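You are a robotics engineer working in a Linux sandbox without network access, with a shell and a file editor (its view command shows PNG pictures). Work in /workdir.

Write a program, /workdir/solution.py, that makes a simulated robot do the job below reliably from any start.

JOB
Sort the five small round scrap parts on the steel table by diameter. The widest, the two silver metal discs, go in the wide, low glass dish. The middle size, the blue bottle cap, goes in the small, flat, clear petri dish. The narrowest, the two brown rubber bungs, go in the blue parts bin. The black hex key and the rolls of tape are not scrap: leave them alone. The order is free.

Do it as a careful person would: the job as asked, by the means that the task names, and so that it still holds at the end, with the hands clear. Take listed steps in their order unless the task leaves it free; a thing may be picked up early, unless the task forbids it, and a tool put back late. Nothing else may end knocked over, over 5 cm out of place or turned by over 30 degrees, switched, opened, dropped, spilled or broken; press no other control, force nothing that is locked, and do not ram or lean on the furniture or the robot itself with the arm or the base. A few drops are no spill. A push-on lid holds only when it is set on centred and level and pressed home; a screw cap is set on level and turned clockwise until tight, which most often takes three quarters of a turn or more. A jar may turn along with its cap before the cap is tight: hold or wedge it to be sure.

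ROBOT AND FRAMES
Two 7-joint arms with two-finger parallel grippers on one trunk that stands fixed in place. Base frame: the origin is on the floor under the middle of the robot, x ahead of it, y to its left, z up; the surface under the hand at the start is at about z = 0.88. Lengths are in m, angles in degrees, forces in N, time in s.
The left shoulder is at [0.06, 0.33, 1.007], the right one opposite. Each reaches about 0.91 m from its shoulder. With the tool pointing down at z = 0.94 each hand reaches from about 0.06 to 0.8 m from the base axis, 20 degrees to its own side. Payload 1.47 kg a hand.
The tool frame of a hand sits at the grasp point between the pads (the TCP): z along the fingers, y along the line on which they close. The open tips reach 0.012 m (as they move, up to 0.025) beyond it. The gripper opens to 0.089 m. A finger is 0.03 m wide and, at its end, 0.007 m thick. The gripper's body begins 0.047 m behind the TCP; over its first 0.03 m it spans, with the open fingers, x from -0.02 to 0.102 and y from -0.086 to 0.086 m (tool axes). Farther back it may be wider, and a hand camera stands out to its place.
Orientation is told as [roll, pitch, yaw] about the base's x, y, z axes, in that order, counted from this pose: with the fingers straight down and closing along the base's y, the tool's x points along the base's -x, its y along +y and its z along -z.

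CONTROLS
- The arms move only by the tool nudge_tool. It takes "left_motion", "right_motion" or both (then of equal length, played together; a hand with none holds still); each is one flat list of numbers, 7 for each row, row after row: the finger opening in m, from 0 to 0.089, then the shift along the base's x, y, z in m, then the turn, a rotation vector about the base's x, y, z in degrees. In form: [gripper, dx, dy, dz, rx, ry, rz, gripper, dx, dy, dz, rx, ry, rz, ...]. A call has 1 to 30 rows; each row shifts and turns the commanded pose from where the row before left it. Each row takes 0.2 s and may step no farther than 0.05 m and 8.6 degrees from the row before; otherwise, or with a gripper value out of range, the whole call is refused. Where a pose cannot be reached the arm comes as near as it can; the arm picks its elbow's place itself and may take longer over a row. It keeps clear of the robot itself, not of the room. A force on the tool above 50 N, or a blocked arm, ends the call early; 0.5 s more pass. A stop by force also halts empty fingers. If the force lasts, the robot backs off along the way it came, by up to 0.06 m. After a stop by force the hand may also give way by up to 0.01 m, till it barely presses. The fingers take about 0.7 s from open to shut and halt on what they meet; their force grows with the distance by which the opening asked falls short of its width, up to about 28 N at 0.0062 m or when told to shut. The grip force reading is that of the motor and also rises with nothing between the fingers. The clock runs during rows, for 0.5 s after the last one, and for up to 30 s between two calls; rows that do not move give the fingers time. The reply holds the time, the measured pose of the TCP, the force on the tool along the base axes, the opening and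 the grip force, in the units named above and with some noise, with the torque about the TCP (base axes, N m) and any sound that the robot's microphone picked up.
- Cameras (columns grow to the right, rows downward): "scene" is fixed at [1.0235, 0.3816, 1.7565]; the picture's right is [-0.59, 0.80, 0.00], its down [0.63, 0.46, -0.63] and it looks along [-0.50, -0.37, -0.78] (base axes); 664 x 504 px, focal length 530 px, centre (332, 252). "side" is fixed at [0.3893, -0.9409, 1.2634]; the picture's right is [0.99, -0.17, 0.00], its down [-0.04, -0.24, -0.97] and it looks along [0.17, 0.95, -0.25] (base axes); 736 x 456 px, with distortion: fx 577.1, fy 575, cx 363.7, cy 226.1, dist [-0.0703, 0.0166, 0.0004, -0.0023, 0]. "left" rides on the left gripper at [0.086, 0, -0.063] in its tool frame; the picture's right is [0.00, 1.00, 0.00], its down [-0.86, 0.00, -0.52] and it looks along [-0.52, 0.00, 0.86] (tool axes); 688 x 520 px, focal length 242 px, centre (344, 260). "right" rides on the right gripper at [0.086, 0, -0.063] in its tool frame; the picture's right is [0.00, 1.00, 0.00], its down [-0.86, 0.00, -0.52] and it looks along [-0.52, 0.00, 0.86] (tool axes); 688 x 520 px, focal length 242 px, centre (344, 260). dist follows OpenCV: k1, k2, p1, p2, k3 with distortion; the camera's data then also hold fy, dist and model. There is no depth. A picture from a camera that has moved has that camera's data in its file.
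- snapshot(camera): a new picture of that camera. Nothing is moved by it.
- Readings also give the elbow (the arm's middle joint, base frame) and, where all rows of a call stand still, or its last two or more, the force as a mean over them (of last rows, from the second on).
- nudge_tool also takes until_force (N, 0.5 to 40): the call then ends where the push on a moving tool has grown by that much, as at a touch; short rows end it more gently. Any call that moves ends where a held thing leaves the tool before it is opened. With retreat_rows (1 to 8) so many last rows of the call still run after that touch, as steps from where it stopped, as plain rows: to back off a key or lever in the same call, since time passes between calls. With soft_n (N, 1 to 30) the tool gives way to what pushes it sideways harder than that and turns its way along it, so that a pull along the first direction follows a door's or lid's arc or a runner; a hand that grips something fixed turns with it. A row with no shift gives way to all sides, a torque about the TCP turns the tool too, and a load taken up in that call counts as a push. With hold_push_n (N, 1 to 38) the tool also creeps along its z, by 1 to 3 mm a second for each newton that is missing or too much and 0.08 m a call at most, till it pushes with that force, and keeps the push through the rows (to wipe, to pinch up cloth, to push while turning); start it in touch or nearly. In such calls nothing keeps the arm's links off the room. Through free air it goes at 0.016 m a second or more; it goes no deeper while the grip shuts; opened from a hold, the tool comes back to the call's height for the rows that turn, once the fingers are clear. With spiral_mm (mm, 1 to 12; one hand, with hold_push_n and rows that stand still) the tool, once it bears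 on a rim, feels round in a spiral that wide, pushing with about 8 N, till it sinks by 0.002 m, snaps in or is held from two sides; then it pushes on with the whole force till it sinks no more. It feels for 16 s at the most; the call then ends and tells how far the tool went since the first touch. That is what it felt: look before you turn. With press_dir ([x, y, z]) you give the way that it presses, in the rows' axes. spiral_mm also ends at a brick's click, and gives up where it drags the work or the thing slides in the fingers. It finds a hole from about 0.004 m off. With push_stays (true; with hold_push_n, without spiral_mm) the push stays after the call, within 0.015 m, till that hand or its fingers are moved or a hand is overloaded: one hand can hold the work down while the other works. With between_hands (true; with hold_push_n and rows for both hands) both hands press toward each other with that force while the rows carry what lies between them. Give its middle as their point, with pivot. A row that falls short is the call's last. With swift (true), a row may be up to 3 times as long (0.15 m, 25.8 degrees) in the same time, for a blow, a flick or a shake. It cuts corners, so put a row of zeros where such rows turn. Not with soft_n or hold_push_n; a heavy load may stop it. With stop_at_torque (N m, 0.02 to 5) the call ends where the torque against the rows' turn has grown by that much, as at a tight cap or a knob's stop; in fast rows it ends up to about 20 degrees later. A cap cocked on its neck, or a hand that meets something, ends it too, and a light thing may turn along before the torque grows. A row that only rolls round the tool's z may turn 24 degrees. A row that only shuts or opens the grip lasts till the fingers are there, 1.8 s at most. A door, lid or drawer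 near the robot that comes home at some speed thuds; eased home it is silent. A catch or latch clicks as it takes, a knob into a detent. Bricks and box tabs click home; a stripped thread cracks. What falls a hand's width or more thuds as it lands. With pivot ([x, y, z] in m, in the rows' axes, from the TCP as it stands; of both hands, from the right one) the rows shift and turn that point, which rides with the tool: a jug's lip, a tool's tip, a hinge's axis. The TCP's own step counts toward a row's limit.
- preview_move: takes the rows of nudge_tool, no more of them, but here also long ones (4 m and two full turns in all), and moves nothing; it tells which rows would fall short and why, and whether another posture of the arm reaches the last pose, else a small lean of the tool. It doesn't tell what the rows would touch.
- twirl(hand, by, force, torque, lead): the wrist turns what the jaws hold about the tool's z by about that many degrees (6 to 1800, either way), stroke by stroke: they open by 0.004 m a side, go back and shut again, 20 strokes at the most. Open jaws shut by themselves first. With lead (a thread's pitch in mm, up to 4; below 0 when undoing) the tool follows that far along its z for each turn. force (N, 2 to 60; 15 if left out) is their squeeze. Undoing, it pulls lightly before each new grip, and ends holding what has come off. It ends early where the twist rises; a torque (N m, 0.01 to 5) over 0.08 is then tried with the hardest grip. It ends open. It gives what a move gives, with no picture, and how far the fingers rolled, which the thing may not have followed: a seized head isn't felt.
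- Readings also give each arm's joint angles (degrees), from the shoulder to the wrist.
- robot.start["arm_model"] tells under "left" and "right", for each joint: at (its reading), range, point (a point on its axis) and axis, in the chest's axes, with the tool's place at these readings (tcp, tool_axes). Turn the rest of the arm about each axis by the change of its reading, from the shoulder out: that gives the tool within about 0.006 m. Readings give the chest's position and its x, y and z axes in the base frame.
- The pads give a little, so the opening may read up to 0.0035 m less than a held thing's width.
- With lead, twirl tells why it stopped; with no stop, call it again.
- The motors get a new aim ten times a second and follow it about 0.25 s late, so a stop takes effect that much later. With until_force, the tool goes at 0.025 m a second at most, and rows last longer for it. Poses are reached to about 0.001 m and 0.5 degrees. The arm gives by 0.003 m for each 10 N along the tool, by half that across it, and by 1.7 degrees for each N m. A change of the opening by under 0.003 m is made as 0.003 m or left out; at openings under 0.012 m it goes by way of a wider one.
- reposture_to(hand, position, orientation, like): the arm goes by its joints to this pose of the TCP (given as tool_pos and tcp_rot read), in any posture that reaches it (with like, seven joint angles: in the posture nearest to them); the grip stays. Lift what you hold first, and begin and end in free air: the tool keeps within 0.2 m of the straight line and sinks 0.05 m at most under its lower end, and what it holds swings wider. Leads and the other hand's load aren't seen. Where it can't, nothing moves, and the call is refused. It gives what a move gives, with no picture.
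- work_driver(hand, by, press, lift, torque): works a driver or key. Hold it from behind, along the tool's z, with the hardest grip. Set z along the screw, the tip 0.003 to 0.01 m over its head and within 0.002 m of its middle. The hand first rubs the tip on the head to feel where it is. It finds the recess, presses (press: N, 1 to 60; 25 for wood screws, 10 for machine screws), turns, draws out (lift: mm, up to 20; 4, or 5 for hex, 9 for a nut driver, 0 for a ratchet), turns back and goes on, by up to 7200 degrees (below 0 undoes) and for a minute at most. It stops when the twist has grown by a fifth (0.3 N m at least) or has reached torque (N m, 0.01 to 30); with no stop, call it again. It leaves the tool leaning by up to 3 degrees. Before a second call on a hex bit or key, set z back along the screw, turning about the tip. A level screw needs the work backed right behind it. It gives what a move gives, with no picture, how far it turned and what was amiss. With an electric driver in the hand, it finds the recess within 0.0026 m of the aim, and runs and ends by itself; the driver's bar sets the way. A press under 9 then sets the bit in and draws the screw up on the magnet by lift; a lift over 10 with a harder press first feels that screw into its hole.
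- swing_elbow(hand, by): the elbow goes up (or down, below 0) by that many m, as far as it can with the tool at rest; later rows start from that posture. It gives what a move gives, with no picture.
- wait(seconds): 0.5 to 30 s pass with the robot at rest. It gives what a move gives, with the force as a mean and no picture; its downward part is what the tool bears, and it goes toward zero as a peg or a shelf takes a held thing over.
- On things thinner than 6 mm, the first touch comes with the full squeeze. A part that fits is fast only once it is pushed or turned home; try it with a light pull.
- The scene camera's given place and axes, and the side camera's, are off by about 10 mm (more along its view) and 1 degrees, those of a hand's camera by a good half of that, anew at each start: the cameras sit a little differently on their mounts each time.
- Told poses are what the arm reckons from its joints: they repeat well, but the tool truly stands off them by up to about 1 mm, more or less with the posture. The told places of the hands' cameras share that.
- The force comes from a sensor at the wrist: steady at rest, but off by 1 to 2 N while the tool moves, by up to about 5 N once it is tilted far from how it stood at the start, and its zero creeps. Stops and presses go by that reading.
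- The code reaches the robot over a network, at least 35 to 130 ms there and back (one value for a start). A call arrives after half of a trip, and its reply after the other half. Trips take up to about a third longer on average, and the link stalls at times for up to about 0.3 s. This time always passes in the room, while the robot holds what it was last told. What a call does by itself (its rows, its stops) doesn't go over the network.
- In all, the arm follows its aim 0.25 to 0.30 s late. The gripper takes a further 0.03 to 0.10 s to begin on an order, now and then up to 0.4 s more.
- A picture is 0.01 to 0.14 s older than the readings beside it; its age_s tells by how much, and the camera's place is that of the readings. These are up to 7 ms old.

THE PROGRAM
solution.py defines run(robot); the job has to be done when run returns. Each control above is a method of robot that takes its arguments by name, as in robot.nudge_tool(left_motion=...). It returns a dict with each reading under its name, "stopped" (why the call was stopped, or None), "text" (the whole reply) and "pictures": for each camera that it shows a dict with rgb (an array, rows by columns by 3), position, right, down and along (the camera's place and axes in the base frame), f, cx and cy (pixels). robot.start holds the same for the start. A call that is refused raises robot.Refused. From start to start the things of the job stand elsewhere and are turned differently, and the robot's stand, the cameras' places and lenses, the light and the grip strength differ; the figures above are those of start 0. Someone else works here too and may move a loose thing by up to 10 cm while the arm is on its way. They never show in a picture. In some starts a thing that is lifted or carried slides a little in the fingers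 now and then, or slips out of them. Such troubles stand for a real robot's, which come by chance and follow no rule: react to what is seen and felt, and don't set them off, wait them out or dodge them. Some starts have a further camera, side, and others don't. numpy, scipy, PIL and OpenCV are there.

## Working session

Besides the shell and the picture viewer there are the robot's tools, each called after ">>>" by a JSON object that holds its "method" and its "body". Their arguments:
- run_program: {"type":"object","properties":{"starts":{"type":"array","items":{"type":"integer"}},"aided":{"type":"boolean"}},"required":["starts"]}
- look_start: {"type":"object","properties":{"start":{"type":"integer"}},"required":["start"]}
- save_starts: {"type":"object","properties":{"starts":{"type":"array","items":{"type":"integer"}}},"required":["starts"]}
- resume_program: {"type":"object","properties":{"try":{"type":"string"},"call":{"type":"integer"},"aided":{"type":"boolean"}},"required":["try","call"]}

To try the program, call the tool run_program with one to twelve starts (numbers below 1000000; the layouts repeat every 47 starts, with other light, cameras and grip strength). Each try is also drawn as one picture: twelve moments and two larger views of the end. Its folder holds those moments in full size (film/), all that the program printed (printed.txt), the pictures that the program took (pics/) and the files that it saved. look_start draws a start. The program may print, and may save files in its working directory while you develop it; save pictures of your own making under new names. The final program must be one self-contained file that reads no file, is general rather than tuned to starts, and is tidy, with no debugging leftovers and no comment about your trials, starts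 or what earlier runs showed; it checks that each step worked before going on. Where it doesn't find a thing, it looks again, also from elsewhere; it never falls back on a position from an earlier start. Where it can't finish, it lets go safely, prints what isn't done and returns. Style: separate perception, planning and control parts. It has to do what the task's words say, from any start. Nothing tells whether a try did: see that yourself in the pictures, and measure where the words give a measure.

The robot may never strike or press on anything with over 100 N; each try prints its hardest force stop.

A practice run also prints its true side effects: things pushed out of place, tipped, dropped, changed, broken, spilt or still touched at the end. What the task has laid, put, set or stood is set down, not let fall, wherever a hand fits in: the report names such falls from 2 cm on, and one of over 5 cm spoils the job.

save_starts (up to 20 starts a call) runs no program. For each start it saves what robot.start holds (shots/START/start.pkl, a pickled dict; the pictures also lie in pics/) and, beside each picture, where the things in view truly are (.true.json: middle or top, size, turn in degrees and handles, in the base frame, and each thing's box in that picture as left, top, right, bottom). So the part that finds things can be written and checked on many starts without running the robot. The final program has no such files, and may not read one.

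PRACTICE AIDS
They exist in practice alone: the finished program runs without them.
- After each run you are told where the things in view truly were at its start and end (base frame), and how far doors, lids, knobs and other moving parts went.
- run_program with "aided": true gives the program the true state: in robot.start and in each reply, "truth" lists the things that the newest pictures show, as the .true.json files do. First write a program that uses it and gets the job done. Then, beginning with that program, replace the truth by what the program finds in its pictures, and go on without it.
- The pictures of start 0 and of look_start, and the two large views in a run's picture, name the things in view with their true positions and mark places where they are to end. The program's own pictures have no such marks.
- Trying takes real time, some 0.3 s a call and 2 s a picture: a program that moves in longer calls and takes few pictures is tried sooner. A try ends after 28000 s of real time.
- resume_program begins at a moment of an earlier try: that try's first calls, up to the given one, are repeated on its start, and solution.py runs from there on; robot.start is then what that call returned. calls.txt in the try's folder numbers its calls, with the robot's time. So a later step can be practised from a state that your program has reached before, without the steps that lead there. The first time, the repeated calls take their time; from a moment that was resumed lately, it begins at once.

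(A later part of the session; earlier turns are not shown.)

```bash
cd /workdir/runs; for r in 016_start51 016_start79 016_start58; do echo == $r; grep -n -B8 -A6 "closed to" $r/trace.txt | cut -c1-220; done
```

```text
== 016_start51
157-  #92 nudge l n2 g0.045 t190 [0.5564, 0.0441, 1.006] [46, 20, -20, 86, 7, 76, -1] gap 0.0452 F [-0.1, -0.2, -0.2]  
158-  #93 nudge l n1 g0.059 t190 [0.5564, 0.0442, 1.0059] [46, 20, -20, 86, 7, 76, -1] gap 0.0592 F [-0.2, -0.1, 0.0]  
159-  #94 snap left pic 25
160-  seen *petri(0.483,-0.116) *bung(0.556,0.045) bin(0.761,0.041,393,0) *dish(0.492,0.180) *cap(0.482,-0.116) disc(0.480,0.224) disc(0.511,0.159) bung(0.779,0.026)
161-enter goal c0.8 d0 [0.556 0.045 0.915] [3. 0. 0.] cpu 38
162-  #95 nudge l n9 g0.059 F t195 [0.5564, 0.0451, 0.9157] [48, 24, -21, 96, 9, 62, -3] gap 0.0592 F [-0.1, 0.3, 0.4]  
163-  #96 nudge l n1 g0.000 t196 [0.5564, 0.0452, 0.9158] [48, 24, -21, 96, 9, 62, -3] gap 0.0 F [-0.1, 0.3, 0.3]  
164-  #97 nudge l n1 g0.059 t198 [0.5564, 0.0452, 0.9158] [48, 24, -21, 96, 9, 62, -3] gap 0.0592 F [-0.1, 0.2, 0.3]  
165:Trouble: the fingers closed to 0 mm on the bung.
166-recover cpu 38
167-  #98 nudge l n1 g0.059 t198 [0.5561, 0.0445, 0.9296] [48, 23, -21, 95, 9, 64, -3] gap 0.0592 F [-0.1, 0.6, -0.6]  
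168-  #99 nudge l n6 g0.059 t200 [0.5564, 0.0453, 1.0058] [47, 20, -21, 86, 7, 75, -2] gap 0.0592 F [-0.1, 0.2, 0.0]  
169-  #100 snap left pic 26
170-  seen *petri(0.482,-0.115) bin(0.761,0.041,393,0) *dish(0.492,0.180) *cap(0.482,-0.116) disc(0.480,0.224) disc(0.511,0.159) bung(0.779,0.026) *bung(0.512,0.007)
171-survey cpu 38
== 016_start79
79-  #46 nudge l n2 g0.040 t96 [0.7271, 0.1437, 0.9835] [30, 50, -33, 46, 26, 84, -17] gap 0.0396 F [0.3, -0.1, 0.3]  
80-  #47 nudge l n1 g0.050 t97 [0.7272, 0.144, 0.9833] [30, 50, -33, 46, 26, 84, -17] gap 0.0504 F [0.3, 0.3, 0.0]  
81-  #48 snap left pic 14
82-  seen bung(0.370,0.036) petri(0.483,-0.199) bung(0.742,-0.176) bin(0.860,-0.045,16,0) dish(0.491,0.110) *disc(0.733,0.142) cap(0.482,-0.198) disc(0.485,0.157)
83-enter goal c0.4 d0 [0.732 0.142 0.915] [-7.  5.  0.] cpu 20
84-  #49 nudge l n7 g0.050 F t101 [0.7311, 0.1418, 0.9154] [34, 52, -35, 57, 29, 74, -20] gap 0.0504 F [0.2, 0.3, 0.4]  
85-  #50 nudge l n1 g0.000 t102 [0.7312, 0.1423, 0.9155] [34, 52, -35, 57, 29, 74, -20] gap 0.0 F [0.5, 0.2, 0.3]  
86-  #51 nudge l n1 g0.050 t104 [0.7312, 0.1423, 0.9155] [34, 52, -35, 57, 29, 74, -20] gap 0.0496 F [0.2, 0.4, 0.3]  
87:Trouble: the fingers closed to 0 mm on the disc.
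88-recover cpu 20
89-  #52 nudge l n1 g0.050 t104 [0.7317, 0.1413, 0.9289] [33, 51, -36, 55, 29, 76, -18] gap 0.0496 F [0.3, 0.3, 0.1]  
90-  #53 nudge l n4 g0.050 t106 [0.7282, 0.1443, 0.9845] [30, 51, -34, 45, 28, 85, -17] gap 0.0496 F [0.5, 0.2, 0.0]  
91-  #54 snap left pic 15
92-  seen bung(0.370,0.036) petri(0.483,-0.199) bung(0.742,-0.176) bin(0.860,-0.045,16,0) dish(0.491,0.110) cap(0.482,-0.198) disc(0.485,0.157) *disc(0.685,0.163)
93-survey cpu 20
== 016_start58
176-  #107 nudge l n4 g0.040 t200 [0.6048, -0.0923, 0.987] [55, 53, -44, 44, 36, 88, -28] gap 0.04 F [-0.5, 0.3, -0.2]  
177-  #108 nudge l n1 g0.059 t202 [0.6045, -0.093, 0.9878] [55, 53, -44, 44, 36, 88, -28] gap 0.0589 F [-0.2, 0.1, -0.3]  
178-  #109 snap left pic 29
179-  seen *bung(0.607,-0.095) bung(0.657,-0.507) petri(0.558,-0.413) dish(0.483,0.090) bin(0.760,-0.006,43,0) cap(0.558,-0.412) *disc(0.486,0.048) *disc(0.472,0.122)
180-enter goal c0.1 d0 [ 0.606 -0.094  0.917] [-16.   4.   0.] cpu 45
181-  #110 nudge l n7 g0.059 F t206 [0.6058, -0.0937, 0.9156] [59, 53, -43, 58, 36, 77, -31] gap 0.0589 F [-0.1, -0.1, -0.5]  
182-  #111 nudge l n1 g0.000 t208 [0.6059, -0.0937, 0.916] [59, 53, -43, 58, 36, 77, -31] gap 0.0 F [0.0, -0.3, -0.2]  
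183-  #112 nudge l n1 g0.059 t209 [0.6059, -0.0937, 0.916] [59, 53, -43, 58, 36, 77, -31] gap 0.0592 F [-0.1, -0.2, -0.1]  
184:Trouble: the fingers closed to 0 mm on the bung.
185-recover cpu 45
186-  #113 nudge l n2 g0.059 t210 [0.6062, -0.0937, 0.9318] [58, 53, -43, 55, 35, 79, -31] gap 0.0592 F [0.1, -0.2, -0.4]  
187-  #114 nudge l n4 g0.059 t211 [0.6054, -0.093, 0.9863] [55, 53, -44, 44, 36, 88, -28] gap 0.0592 F [-0.3, -0.2, -0.5]  
188-  #115 snap left pic 30
189-  seen bung(0.657,-0.507) petri(0.558,-0.413) dish(0.483,0.090) bin(0.760,-0.006,43,0) cap(0.558,-0.412) *disc(0.486,0.048) *disc(0.472,0.122) *bung(0.601,-0.010)
190-survey cpu 46
```

```bash
cd /workdir/dev; cat rec.py; sed -n 270,396p src/10_perception.py
```

```text
import pickle as _pk, time as _tm, traceback as _tb, sys as _sys
_OUT=None; _print=print
def _log(*a): _print(*a,file=_OUT or _sys.stdout,flush=True)
def print(*a):
    _print(*a)
    if _OUT: _log(*a)
class _Rec:
    def __init__(s,robot):
        s._r=robot; s.start=robot.start; s.Refused=robot.Refused; s.log=[]; s.last=dict(robot.start); s.n=0
        s._truth(robot.start,True)
        for c,p in robot.start['pictures'].items(): s._pic(c,p,robot.start)
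    def _truth(s,r,new):
        if 'TRUTH' in globals() and 'truth' in r:
            if new: TRUTH[:]=r['truth']
    def _pic(s,c,p,r):
        q={k:v for k,v in p.items() if k!='rgb'}; q['png']=cv2.imencode('.png',p['rgb'])[1]
        s.log.append(('pic',c,q,{k:v for k,v in s.last.items() if k not in('pictures','text','truth','arm_model')},r.get('truth')))
    def __getattr__(s,name):
        f=getattr(s._r,name)
        def g(**k):
            r=f(**k); s.n+=1; _CALLS.append((name,k,{a:b for a,b in r.items() if a!='pictures'},len(s.log)))
            if name=='snapshot':
                s._pic(k['camera'],r['pictures'][k['camera']],r); s._truth(r,True); _log('  #%d snap'%s.n,k['camera'],'pic',len(s.log)-1)
            else:
                s.last.update(r); h='left' if 'left_motion' in k or k.get('hand')=='left' else 'right'
                m=k.get(h+'_motion',[0])
                _log('  #%d %s %s n%d g%.3f%s t%.0f'%(s.n,name[:5],h[0],len(m)//7,m[0],' F' if 'until_force' in k else '',r['time']),r[h+'_tool_pos'],np.round(r[h+'_joint angles']).astype(int).tolist(),'gap',r[h+'_finger_gap'],'F',r[h+'_wrist_force'],r['stopped'] or '', ' / '.join(l for l in r['text'].split('\n') if 'sound' in l.lower() or 'heard' in l.lower()))
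            return r
        return g
_CALLS=[]
_d=lambda x: '%s(%.3f,%.3f%s)'%(x.kind,*x.xy,',%.0f,%.0f'%(np.degrees(x.yaw),np.degrees(x.tilt)) if x.tilt or x.kind=='bin' else '') if isinstance(x,Thing) else x.side if isinstance(x,Hand) else 'goal c%.1f d%.0f %s %s'%(x.cost,x.drop*1000,x.final[:3].round(3),np.degrees(x.final[3:]).round()) if isinstance(x,Goal) else str(np.round(x,3)) if isinstance(x,float) or isinstance(x,np.ndarray) and x.ndim==1 else ''
_N=Counter()
def _trace(cls,name):
    f=getattr(cls,name)
    def g(self,*a,**k):
        _N[name]+=1
        if name!='observe': _log(name,*[_d(x) for x in a],'cpu %.0f'%_tm.process_time())
        r=f(self,*a,**k)
        if name=='best_transfer': _log('  ->',r and (r.hand.side,round(r.cost,1),round(r.drop*1000),round(np.degrees(r.pitch))))
        if name=='observe' and _OUT:
            _log('  seen',*['*'*(t in r)+_d(t) for t in self.things])
            if len(a[0])>1: _MAPS.append(self.clutter.heights.astype(np.float16))
        return r
    setattr(cls,name,g)
_MAPS=[]
for _n in('sort','take','set_down','put_aside','slide_bin','best_transfer','recover','survey','look_closely','put_bin_back','draw_bin_closer','hand_over','search'): _trace(Sorter,_n)
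for _n in('enter','swing'): _trace(Hand,_n)
_trace(World,'observe')
_run=run
def run(robot):
    global _OUT
    real=getattr(robot,'fake',None) is not True
    if real: _OUT=open('trace.txt','w')
    r=_Rec(robot)
    try: _run(r)
    except Exception: print(_tb.format_exc())
    if real:
        print('calls',r.n,'t %.0f cpu %.0f'%(r.last['time'],_tm.process_time()),*['%s %d'%(k,_N[k]) for k in('take','slide_bin','hand_over','look_closely','recover','swing') if _N[k]])
        _pk.dump((r.log,{k:v for k,v in robot.start.items() if k!='pictures'}),open('log.pkl','wb')); _pk.dump((_CALLS,_MAPS),open('calls.pkl','wb'))
        stages = (max(step, reach / 18), reach, 0.025), (step / 2, 2 * step, 0.012), (step / 6, step / 2, 0.005)
        for step, reach, growth in stages:
            strokes = outline(thing, self.camera.eye)
            seen = self.sees(thing.centre + strokes.mean(1), blockers + [thing] * (thing.kind == "bin"))
            if seen.mean() < 0.2:
                return Sighting(self.camera, thing, 0.0, 0.0)
            steps = step * np.arange(-round(reach / step), round(reach / step) + 1)
            centres = thing.centre + np.stack(np.meshgrid(steps, steps, 0), -1).reshape(-1, 3)
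            turns = steps[np.abs(steps) < 0.011] / radius if turning else [0.0]
            scales = scale + growth * np.array([0, -1, 1]) if coarse and radius > 0.05 else [1.0]
            variants = list(itertools.product(turns, scales))
            matches = np.array([self.edge_match(thing.kind, centres, scale * strokes[seen] @ rotation_z(turn).T, coarse)
                                for turn, scale in variants])
            matches *= 0.05 + 0.95 * self.colour_match(thing.kind, centres, strokes[seen].mean(1))
            variant, shift = np.unravel_index(matches.argmax(), matches.shape)
            turn, scale = variants[variant]
            thing.xy, thing.yaw = centres[shift, :2], thing.yaw + turn
        return Sighting(self.camera, thing, float(matches.max()), seen.mean())

    def scan(self, kind, poses, count):
        """The things of a kind, each in one of the (yaw, tilt) poses, that the picture suggests most."""
        pixels = self.pixel_grid({"bin": 6, "dish": 3}.get(kind, 2))
        xy = self.camera.on_level(self.camera.rays(pixels), TABLE + height_of(kind) / 2)
        possible = may_stand_at(xy, radius_of(kind))
        if kind in COLOUR:
            possible &= sample(self.colours[COLOUR[kind]], pixels) > 0.3
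        xy, found = xy[possible], []
        if not len(xy):
            return found
        scores = np.zeros((len(poses), len(xy)))
        for score, pose in zip(scores, poses):
            thing = Thing(kind, np.zeros(2), *pose)
            centres, strokes = np.insert(xy, 2, thing.centre[2], 1), outline(thing)
            if kind == "bin":
                pixels = self.camera.project(centres, strokes[::3].mean(1))
                score += np.mean((sample(self.colours["blue"], pixels) - 0.4) * sample(self.open, pixels), 1)
            else:
                best = np.argsort(-self.edge_match(kind, centres, strokes[::3]))[:1500]
                score[best] = self.edge_match(kind, centres[best], strokes) - 0.04 * bool(thing.tilt)
                score[best] *= self.colour_match(kind, centres[best], strokes[::2].mean(1))
        best = scores.max(0)
        while len(found) < count and best.max() > 0.1:
            index = best.argmax()
            found.append(Thing(kind, xy[index], *poses[scores[:, index].argmax()]))
            best[np.linalg.norm(xy - xy[index], axis=1) < min(radius_of(kind) + 0.01, 0.05)] = 0
        return found


class Calibration:
    """The cameras' errors of place and aim, found by making all sightings of each resting thing agree."""

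    def __init__(self, names):
        self.slots = {name: slice(6 * i, 6 * i + 6) for i, name in enumerate(names)}
        self.errors = np.concatenate([HAND_CAMERA_ERROR * (1 if name in SIDES else 2) for name in names])
        self.corrections, self.covariance = np.zeros(len(self.errors)), np.diag(self.errors ** 2)
        self.tracks = []   # each holds the sightings of one thing at one place

    def corrected(self, camera):
        return camera.corrected(self.corrections[self.slots[camera.name]])

    def doubt(self, camera, thing):
        """How far off on the table this camera may still see the thing."""
        by_camera, by_place, _ = Sighting(camera, thing).equations()
        shift, slot = np.linalg.pinv(by_place) @ by_camera, self.slots[camera.name]
        return np.sqrt(np.trace(shift @ self.covariance[slot, slot] @ shift.T))

    def adjust(self):
        tracks, size = [track for track in self.tracks if len(track) > 1], len(self.errors)
        sightings = [(index, sighting) for index, track in enumerate(tracks) for sighting in track]
        rows, targets = np.zeros((len(sightings), 2, size + 2 * len(tracks))), np.zeros((len(sightings), 2))
        for row, target, (index, sighting) in zip(rows, targets, sightings):
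            place = slice(size + 2 * index, size + 2 * index + 2)
            row[:, self.slots[sighting.camera.name]], row[:, place], target[:] = sighting.equations()
        prior = np.diag(np.concatenate([self.errors ** -2, np.full(2 * len(tracks), 1e-6)]))
        weights = np.ones(len(sightings))
        for scale in (8, 4, 3, 2, 1.5, 1.5, 1.5):
            weighted = (rows * weights[:, None, None]).reshape(-1, len(prior)).T
            covariance = np.linalg.inv(prior + weighted @ rows.reshape(-1, len(prior)))
            solution = covariance @ weighted @ targets.ravel()
            weights = 1 / (1 + np.sum((rows @ solution - targets) ** 2, axis=1) / scale ** 2)
        self.corrections, self.covariance = solution[:size], covariance[:size, :size]

    def locate(self, sightings, earlier, error):
        """The place that suits the sightings best, and an earlier estimate with that error."""
        rows, targets = [], []
        for sighting in sightings:
            by_camera, by_place, target = sighting.equations()
            rows.append(by_place)
            targets.append(target - by_camera @ self.corrections[self.slots[sighting.camera.name]])
        rows, targets = np.array([*rows, np.eye(2) / error]), np.array([*targets, earlier / error])
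        weights = np.ones((len(rows), 1))
        for _ in range(4):
            xy = np.linalg.lstsq((rows * weights[..., None]).reshape(-1, 2), (targets * weights).ravel(), rcond=None)[0]
            weights = (1 + np.sum((rows @ xy - targets) ** 2, axis=1, keepdims=True) / 9) ** -0.5
        return xy


class Clutter:
    """Everything on the table that is not part of the job, as heights over a grid.

    A cell of space counts as filled where it looks colourful from nearly all sides. A cell of the
    table counts as covered by something flat where it looks dark from nearly all sides.
    """
    CELL, LEVELS, HEADROOM = 0.008, 62, 0.12

    def __init__(self):
        self.origin = np.array([*WORKSPACE[0], TABLE])
        self.cells = np.stack(np.meshgrid(*(np.arange(*span, self.CELL) for span in WORKSPACE.T), indexing="ij"), -1)
        self.levels = np.arange(0.008, 0.36, 0.012)
        self.votes = {}   # for each standpoint of a camera
        self.heights = np.zeros(self.cells.shape[:2], np.float32)
        self.shrinkage = 0
        self.distances = np.ones((2, 2, 2), np.float32)

    def vote(self, view, things):
        """For each cell of space, and last of the table: 1 if it looks filled, -1 if it looks free, else 0."""
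        known = np.zeros(view.open.shape, np.uint8)
        for thing in things:
            if thing.kind in COLOUR or thing.kind in HOME:
                pixels = np.stack(view.camera.project(thing.centre + outline(thing).mean(1)), 1)
                cv2.fillConvexPoly(known, cv2.convexHull(np.clip(pixels, -2000, 2000).round().astype(np.int32)), 1)
        usable = (view.open > 0.9) & (cv2.dilate(known, np.ones((7, 7))) == 0)
        size = 2 * int(0.012 / view.camera.pixel_size(things[0].centre)) + 3
        closed = cv2.morphologyEx(view.brightness, cv2.MORPH_CLOSE, np.ones((size, size)))
        dark = cv2.dilate((view.brightness < 0.84 * closed).astype(np.float32), np.ones((size // 2 | 1,) * 2))
        chroma = cv2.dilate(np.maximum(view.chroma, 0.25 * view.colours["blue"]), np.ones((3, 3)))
        filled = usable * ((chroma > 0.21).astype(np.float32) - (chroma < 0.13))
```

```bash
cd /workdir/dev; sed -n 1,400p src/20_planning.py
```

```text
# ======================================================================================
# Planning
# ======================================================================================
#
# A tool pose is (x, y, z, roll, pitch, lean). Roll turns the camera's side away from the line
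# from the shoulder, pitch tips the fingers toward the camera's side, lean tips them sideways.

X, Y, Z, ROLL, PITCH, LEAN = range(6)
FINGERS_DOWN = np.diag([1.0, -1.0, -1.0])
WRIST_BACK, WRIST_OFFSET = 0.247, 0.076   # from the TCP to the wrist's centre
WRIST_REACH = 0.6445                      # from the shoulder to there, with the elbow still bent
MIN_ELBOW = 34 * DEG
JOINT_MARGIN = 8 * DEG
MAX_ROLL = 155 * DEG

TOUCH_MARGIN, TOUCH_COMFORT = 0.003, 0.014    # hand to things, on a slow approach
LINK_MARGIN, LINK_COMFORT = 0.008, 0.035      # arm to things
TRAVEL_MARGIN, TRAVEL_COMFORT = 0.012, 0.030  # hand to things, on the way
SWING_MARGIN = 0.03                           # hand to things, while the elbow swings
LAST_STRETCH = 0.015                          # every approach ends with this much straight down
BLOCKED = 100.0                               # costs from here on mean "can't be done"


def tightness(clearance, margin, comfort):
    """Cost of a clearance: none when it is comfortable, BLOCKED when it is under the margin."""
    short = np.maximum(comfort - clearance, 0) / (comfort - margin)
    return np.where(short > 1, BLOCKED + 10 * short, 3 * short ** 2)


class Arm:
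    """Kinematics and body of one arm. Joint angles and poses come in batches."""

    def __init__(self, start, side):
        model, chest = start["arm_model"][side], np.array(start["chest axes"]).T
        origin = np.array(start["chest position"])
        self.side, self.mirror = side, 1 if side == "left" else -1
        self.limits = np.radians(model["range"])
        self.points = np.array(model["point"]) @ chest.T + origin
        self.axes = np.array(model["axis"]) @ chest.T
        self.axes /= np.linalg.norm(self.axes, axis=1, keepdims=True)
        turn, shift = (frame[0] for frame in self.frames(-np.radians([model["at"]])))
        self.points = np.einsum("jab,jb->ja", turn, self.points) + shift
        self.axes = np.einsum("jab,jb->ja", turn, self.axes)
        self.tcp = turn[6] @ (chest @ model["tcp"] + origin) + shift[6]
        self.tcp_axes = Rotation.from_matrix(turn[6] @ chest @ np.array(model["tool_axes"]).T).as_matrix()
        self.shoulder = self.points[0]
        links = [(joint, *sphere) for joint, a, b, radius in LINKS for sphere in chain(a, b, radius, 0.035)]
        self.link_joints = np.array([link[0] for link in links])
        self.link_spheres = np.array([link[1:] for link in links]) * [1, self.mirror, 1, 1] + [*self.shoulder, 0]

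    def frames(self, q):
        """Rotation and shift of everything beyond each joint."""
        turns, shifts = np.empty((len(q), 7, 3, 3)), np.empty((len(q), 7, 3))
        turn, shift = np.eye(3), np.zeros(3)
        for j, (axis, point) in enumerate(zip(self.axes, self.points)):
            cross, angle = np.cross(np.eye(3), axis), q[:, j, None, None]
            step = np.eye(3) + np.sin(angle) * cross + (1 - np.cos(angle)) * (cross @ cross)
            shift = shift + (turn @ (point - step @ point)[..., None])[..., 0]
            turn = turn @ step
            turns[:, j], shifts[:, j] = turn, shift
        return turns, shifts

    def tool(self, q):
        """TCP, tool axes and Jacobian."""
        turns, shifts = self.frames(q)
        position = turns[:, 6] @ self.tcp + shifts[:, 6]
        axes = np.einsum("njab,jb->nja", turns, self.axes)
        points = np.einsum("njab,jb->nja", turns, self.points) + shifts
        jacobian = np.concatenate([np.cross(axes, position[:, None] - points), axes], 2).transpose(0, 2, 1)
        return position, turns[:, 6] @ self.tcp_axes, jacobian

    def links(self, q):
        """The links as spheres."""
        turns, shifts = (frame[:, self.link_joints] for frame in self.frames(q))
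        centres = np.einsum("nsab,sb->nsa", turns, self.link_spheres[:, :3]) + shifts
        return np.concatenate([centres, np.broadcast_to(self.link_spheres[:, 3:], centres.shape[:2] + (1,))], 2)

    def elbow(self, q):
        turns, shifts = self.frames(q)
        return turns[:, 3] @ self.points[3] + shifts[:, 3]

    def bearing(self, position):
        return np.arctan2(position[..., Y] - self.shoulder[Y], position[..., X] - self.shoulder[X])

    def rotation(self, pose):
        angles = np.stack([self.bearing(pose) + pose[..., ROLL], -pose[..., PITCH], pose[..., LEAN]], -1)
        matrices = Rotation.from_euler("ZYX", angles.reshape(-1, 3)).as_matrix() @ FINGERS_DOWN
        return matrices.reshape(pose.shape[:-1] + (3, 3))

    def pose(self, position, rotation, q):
        yaw, pitch, lean = Rotation.from_matrix(rotation @ FINGERS_DOWN).as_euler("ZYX")
        last_joint = self.mirror * q[6]
        return np.array([*position, last_joint + wrap(yaw - self.bearing(position) - last_joint), -pitch, lean])

    def stretch(self, pose):
        """The least distance from the shoulder at which the wrist can hold these poses."""
        along = self.rotation(pose)[..., 2]
        offset = self.shoulder - pose[..., :3] + WRIST_BACK * along
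        axial = np.sum(offset * along, -1)
        return np.hypot(axial, np.linalg.norm(offset - axial[..., None] * along, axis=-1) - WRIST_OFFSET)

    def pulled_in(self, pose):
        """The pose, drawn toward the shoulder until it is in easy reach."""
        pose = pose.copy()
        inward = (self.shoulder - pose[:3])[:2] / np.linalg.norm((self.shoulder - pose[:3])[:2])
        for _ in range(4):
            wrist = pose[:3] - WRIST_BACK * self.rotation(pose)[:, 2]
            room = (self.shoulder - wrist)[:2] @ inward - 0.2
            pose[:2] += inward * max(min(1.1 * (self.stretch(pose) - WRIST_REACH + 0.015), room), 0)
        return pose

    def solve(self, q, pose, rounds):
        """Joint angles for poses by the least joint motion from q, and how far they miss."""
        rotation = self.rotation(pose)
        for remaining in range(rounds, -1, -1):
            position, axes, jacobian = self.tool(q)
            turn = Rotation.from_matrix(rotation @ axes.transpose(0, 2, 1)).as_rotvec()
            error = np.concatenate([pose[..., :3] - position, turn], 1)
            if remaining:
                gram = jacobian @ jacobian.transpose(0, 2, 1) + 2e-5 * np.eye(6)
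                step = (jacobian.transpose(0, 2, 1) @ np.linalg.solve(gram, error[..., None]))[..., 0]
                q = q + step * np.minimum(1, 0.3 / (np.abs(step).max(1, keepdims=True) + 1e-9))
                q[:, 3] = np.maximum(q[:, 3], MIN_ELBOW - 5 * DEG)
        return q, np.linalg.norm(error, axis=1)

    def follow(self, q, paths):
        """The postures the arm takes by itself along paths of poses, and where it can't follow."""
        postures, failed = [], []
        for poses in paths.transpose(1, 0, 2):
            q, miss = self.solve(q, poses, 3)
            postures.append(q)
            failed.append((miss > 0.003) | self.strained(q))
        return np.stack(postures, 1), np.stack(failed, 1)

    def swings(self, q, pose, direction):
        """The postures, step by step, as the elbow swings round with the tool at rest, and where it can't."""
        postures, failed = [], []
        heading = np.linalg.svd(self.tool(q)[2])[2][:, -1] * direction[:, None]
        for _ in range(12):
            free = np.linalg.svd(self.tool(q)[2])[2][:, -1]
            heading = free * np.sign(np.sum(free * heading, axis=1, keepdims=True))
            q, miss = self.solve(q + 0.32 * heading, pose, 2)
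            postures.append(q)
            failed.append((miss > 0.003) | self.strained(q))
        return np.stack(postures, 1), np.stack(failed, 1)

    @staticmethod
    def whirl(postures):
        """How far the shoulder has spun, along paths, where its first and third axes nearly line up.

        There it is hard to foretell to which side the elbow will go.
        """
        steps = np.diff(postures[..., 0] - postures[..., 2], axis=1, prepend=postures[:, :1, 0] - postures[:, :1, 2])
        return np.cumsum(np.abs(steps) / 2 * (np.abs(postures[..., 1]) < 0.3), axis=1)

    def strained(self, q):
        room = np.minimum(q - self.limits[:, 0], self.limits[:, 1] - q).min(1)
        return (room < JOINT_MARGIN) | (q[:, 3] < MIN_ELBOW)

    def postures(self, pose, swivel):
        """Postures for poses, with the elbow swung out of the upright plane by about `swivel`."""
        bend = np.arccos(np.clip(self.stretch(pose) / 0.649, 0, 1))
        q = np.stack([-self.mirror * self.bearing(pose), 1.2 - bend, swivel, 0.4 + 2 * bend, -swivel,
                      np.full(len(pose), 1.0), self.mirror * pose[:, ROLL]], 1)
        return self.solve(q, pose, 18)[0]


class Room:
    """The space taken to be clear of furniture: over the job, where the arms began, and in between."""
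    NORMALS = rotation_z(np.arange(0, 2 * np.pi, 12 * DEG))[:, :2, X]

    def __init__(self, first_body, shoulders, area):
        self.table_limits = np.max(area @ self.NORMALS.T, axis=0)
        self.limits = np.vstack([first_body[:, :2] @ self.NORMALS.T + first_body[:, 3:],
                                 shoulders[:, :2] @ self.NORMALS.T + 0.105, self.table_limits + 0.14]).max(0)

    def trespass_cost(self, spheres):
        """Cost of each set of spheres sticking out into the unknown."""
        excess = np.max(spheres[..., :2] @ self.NORMALS.T + spheres[..., 3:] - self.limits, axis=(-1, -2))
        return 35 * np.maximum(excess, 0)

    def fall_cost(self, points):
        """Cost per metre of carrying a part at these points: high up, or where there may be no table under it."""
        beyond = np.max(points[..., :2] @ self.NORMALS.T - self.table_limits, axis=-1)
        return 25 * (points[..., Z] - TABLE) + 100 * np.maximum(beyond, 0)


@dataclass
class Obstacles:
    """What one arm has to keep clear of. `bumps` holds its links as they stood whenever it ran into something."""
    things: list
    clutter: Clutter
    room: Room
    robot_spheres: np.ndarray
    bumps: list

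    def __post_init__(self):
        self.robot = cKDTree(self.robot_spheres[:, :3])
        self.robot_radii = np.append(self.robot_spheres[:, 3], 0.0)

    def without(self, *things):
        return replace(self, things=[thing for thing in self.things if thing not in things])

    def clearance(self, spheres, table=True):
        """The least gap between any obstacle and each set of spheres."""
        points, radii = spheres[..., :3].reshape(-1, 3), spheres[..., 3].ravel()
        distance = self.clutter.distance(points)
        if table:
            distance = np.minimum(distance, points[:, Z] - TABLE)
        for thing in self.things:
            near = np.flatnonzero(points[:, Z] - radii < thing.floor + height_of(thing.kind) + 0.06)
            near = near[np.abs(points[near, :2] - thing.xy).max(1) - radii[near] < radius_of(thing.kind) + 0.05]
            distance[near] = np.minimum(distance[near], thing.distance(points[near]))
        large = np.flatnonzero(radii > 0.02)
        gap, index = self.robot.query(points[large], distance_upper_bound=0.2)
        distance[large] = np.minimum(distance[large], gap - self.robot_radii[index] - 0.02)
        return (distance - radii).reshape(spheres.shape[:-1]).min(-1)


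@dataclass
class Load:
    """A part as it sits in the fingers, in the tool frame."""
    kind: str
    centre: np.ndarray
    axis: np.ndarray
    width: float
    pitch: float

    def spheres(self):
        across = np.linalg.svd(self.axis[None])[2][1:]
        spheres = []
        for radius, height in RINGS[self.kind][::2 if self.kind == "disc" else 1]:
            level = np.clip(height, 0.004, height_of(self.kind) - 0.004) - height_of(self.kind) / 2
            for angle in np.arange(10) * np.pi / 5:
                rim = (radius - 0.004) * (np.cos(angle) * across[0] + np.sin(angle) * across[1])
                spheres.append((*(self.centre + level * self.axis + rim), 0.005))
        return np.array(spheres)


@dataclass
class Goal:
    """A pose for the tool, the way in from the hover above it, and a posture that suits both."""
    final: np.ndarray
    hover: np.ndarray
    gap: float
    cost: float
    drop: float = 0.0
    posture: np.ndarray = None   # at the hover
    entry_cost: float = 0.0      # the share of the cost that is due to the way in

    def approach(self):
        """The corners of the way from the hover to the final pose."""
        above = self.final + min(LAST_STRETCH, self.hover[Z] - self.final[Z]) * np.eye(6)[Z]
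        return np.array([self.hover, above, self.final])

    def shifted(self, xy):
        shift = np.array([*xy, 0, 0, 0, 0])
        return replace(self, final=self.final + shift, hover=self.hover + shift)


@dataclass
class Route:
    """Poses to pass through on the way to a goal's hover, perhaps with a swing of the elbow between."""
    goal: Goal
    cost: float
    before: np.ndarray
    swing: np.ndarray = ()   # postures for the last pose of `before`
    after: np.ndarray = ()


def path_progress(corners):
    """Distance along a path of poses, with turns counted by how far they move the hand."""
    steps = np.linalg.norm(np.diff(corners, axis=0) * [1, 1, 1, 0.12, 0.2, 0.2], axis=1)
    return np.concatenate([[0], np.cumsum(steps + 1e-9)])


def resample(corners, count):
    progress = path_progress(corners)
    return np.stack([np.interp(np.linspace(0, progress[-1], count), progress, c) for c in corners.T], 1)


# How each upright part is taken: its width there, and the heights of the fingertips and of the grip.
GRIPS = {"disc": (0.024, 0.0085, 0.016), "cap": (0.047, 0.012, 0.019), "bung": (0.033, 0.011, 0.018)}
RELEASE = {"disc": 0.016, "cap": 0.008, "bung": 0.012}   # how much wider the fingers open to let go
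SET_TILT = {"disc": 20 * DEG, "cap": 4 * DEG, "bung": 70 * DEG}   # how far a part may lean as it is set down
PITCHES = (-35 * DEG, 64 * DEG)
# Where the bin can be held: a wall's middle, its direction, and the usable length to either side.
BIN_HOLDS = np.array([(0.073, 0, np.pi / 2, 0.088), (-0.073, 0, np.pi / 2, 0.088), (0, 0.112, 0, 0.042)])
BIN_HOLD_GAP = 0.040


@dataclass
class Planner:
    """Finds goals and routes for one arm among the present obstacles."""
    arm: Arm
    obstacles: Obstacles
    pose: np.ndarray
    posture: np.ndarray
    loaded: bool
    seed: int

    def __post_init__(self):
        self.random = np.random.default_rng(self.seed)

    def without(self, *things):
        return replace(self, obstacles=self.obstacles.without(*things))

    def supposing(self, thing, moved):
        """The planner as it will be once a thing has been moved."""
        things = [moved if other is thing else other for other in self.obstacles.things]
        return replace(self, obstacles=replace(self.obstacles, things=things))

    # ---- clearances

    def hand_clearance(self, poses, spheres, table=True):
        return self.obstacles.clearance(carry_spheres(spheres, poses[..., :3], self.arm.rotation(poses)), table)

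    def link_checks(self, postures):
        """The arm's clearance from the obstacles, from past bumps and from itself, and the cost of its trespass."""
        q = postures.reshape(-1, 7)
        links, upper = self.arm.links(q), self.arm.link_joints == 1
        hand = carry_spheres(np.array([(0, 0, 0, 0.05), (0, 0, -0.08, 0.08), (0.09, 0, -0.08, 0.02),
                                       (0, 0, -0.17, 0.05), (0, 0, -0.26, 0.05)]), *self.arm.tool(q)[:2])
        gaps = np.linalg.norm(hand[:, :, None, :3] - links[:, None, upper, :3], axis=-1)
        own = (gaps - hand[:, :, None, 3] - links[:, None, upper, 3]).min((1, 2))
        bumps = [np.linalg.norm(links - bump, axis=-1).max(1) - 0.05 for bump in self.obstacles.bumps]
        clearance = np.min([self.obstacles.clearance(links[:, ~upper]), own, *bumps], axis=0)
        trespass = self.obstacles.room.trespass_cost(np.concatenate([links[:, ~upper], hand], 1))
        return clearance.reshape(postures.shape[:-1]), trespass.reshape(postures.shape[:-1])

    def forearm_cost(self, poses):
        """A rough cost of tall clutter standing in the straight way from the wrist toward the shoulder."""
        wrists = poses[:, :3] - WRIST_BACK * self.arm.rotation(poses)[..., 2]
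        distances = [self.obstacles.clutter.distance(wrists + share * (self.arm.shoulder - wrists))
                     for share in (0.0, 0.12, 0.24, 0.36)]
        return 2 * np.sum(ramp(np.array(distances), 0.07, 0.0), axis=0)

    def link_cost(self, postures, margin=LINK_MARGIN):
        clearance, trespass = self.link_checks(postures)
        return tightness(clearance, margin, LINK_COMFORT) + trespass

    def approach_cost(self, postures, goals, spheres, backward=False):
        """Cost of the way between hovers and final poses from these postures, and the postures at its end."""
        paths = np.array([resample(goal.approach(), 14)[::-1 if backward else 1] for goal in goals])
        postures, failed = self.arm.follow(postures, paths)
        cost = self.link_cost(postures).max(1)
        cost += tightness(self.hand_clearance(paths, spheres, table=False).min(1), TOUCH_MARGIN, TOUCH_COMFORT)
        return cost + BLOCKED * failed.any(1), postures[:, -1]

    # ---- goals

    def search(self, realise, low, high, gap, spheres, rise, count, spreads=(0.08, 0.03)):
        """The best goals over a box of settings, by sampling and sampling again round the best.

        `realise` turns settings into final poses, costs and drops. The last setting slants the
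        way in from the vertical (0) to the tool's axis (1).
        """
        low, high = np.array(low), np.array(high)

        def best_goals(reach_round):
            settings = np.clip(self.random.uniform(low - 0.05 * (high - low), high, (count, len(low))), low, high)
            for spread in (*spreads, 0):
                final, cost, drop = realise(settings)
                cost = cost + tightness(WRIST_REACH - self.arm.stretch(final), 0, 0.02) / 2
                cost += 0.1 * np.abs(final[:, ROLL] - self.pose[ROLL]) + 0.1 * final[:, ROLL] ** 2
                rank = cost + self.forearm_cost(final) if reach_round else cost
                keep = np.argsort(rank)[:len(rank) // 3]
                touch = tightness(self.hand_clearance(final[keep], spheres, False), TOUCH_MARGIN, TOUCH_COMFORT)
                keep = keep[np.argsort(rank[keep] + touch)[:160]]
                hover, way_cost = self.hovers(final[keep], settings[keep, -1], drop[keep], spheres, rise)
                total = rank[keep] + way_cost
                shares = (settings[keep] - low) / (high - low + 1e-9)
                order = self.varied(np.argsort(total), shares, max(1.5 * spread, 0.03))
                noise = self.random.normal(size=(40, len(order), len(low))) * spread * (high - low)
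                noise[0] = 0
                settings = np.clip(settings[keep[order]] + noise, low, high).reshape(-1, len(low))
            return [Goal(final[i], hover[k], gap, cost[i], drop[i])
                    for i, k in zip(keep[order], order) if total[k] < BLOCKED]

        goals = best_goals(reach_round=False)
        if goals and self.forearm_cost(goals[0].final[None])[0] > 0.5:
            goals += best_goals(reach_round=True)
        return self.with_postures(goals, spheres)

    @staticmethod
    def varied(order, settings, spacing, count=24):
        """The first entries of `order`, leaving out those nearly alike an earlier one."""
        chosen = [order[0]]
        for index in order[1:]:
            if len(chosen) < count and np.abs(settings[index] - settings[chosen])[:, :-1].max(1).min() > spacing:
                chosen.append(index)
        return np.array(chosen)

    def hovers(self, final, slant, drop, spheres, rise):
        """The lowest free hover, at least `rise` above the floor's level, and the cost of the way down."""
        way = UP * (1 - slant[:, None]) - self.arm.rotation(final)[..., 2] * slant[:, None]
        way[:, :2] /= np.maximum(way[:, 2:], 0.4)
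        heights = np.array([0, LAST_STRETCH, 0.03, 0.05, 0.07, 0.09, 0.11, 0.13, 0.15, 0.18, 0.21])
```

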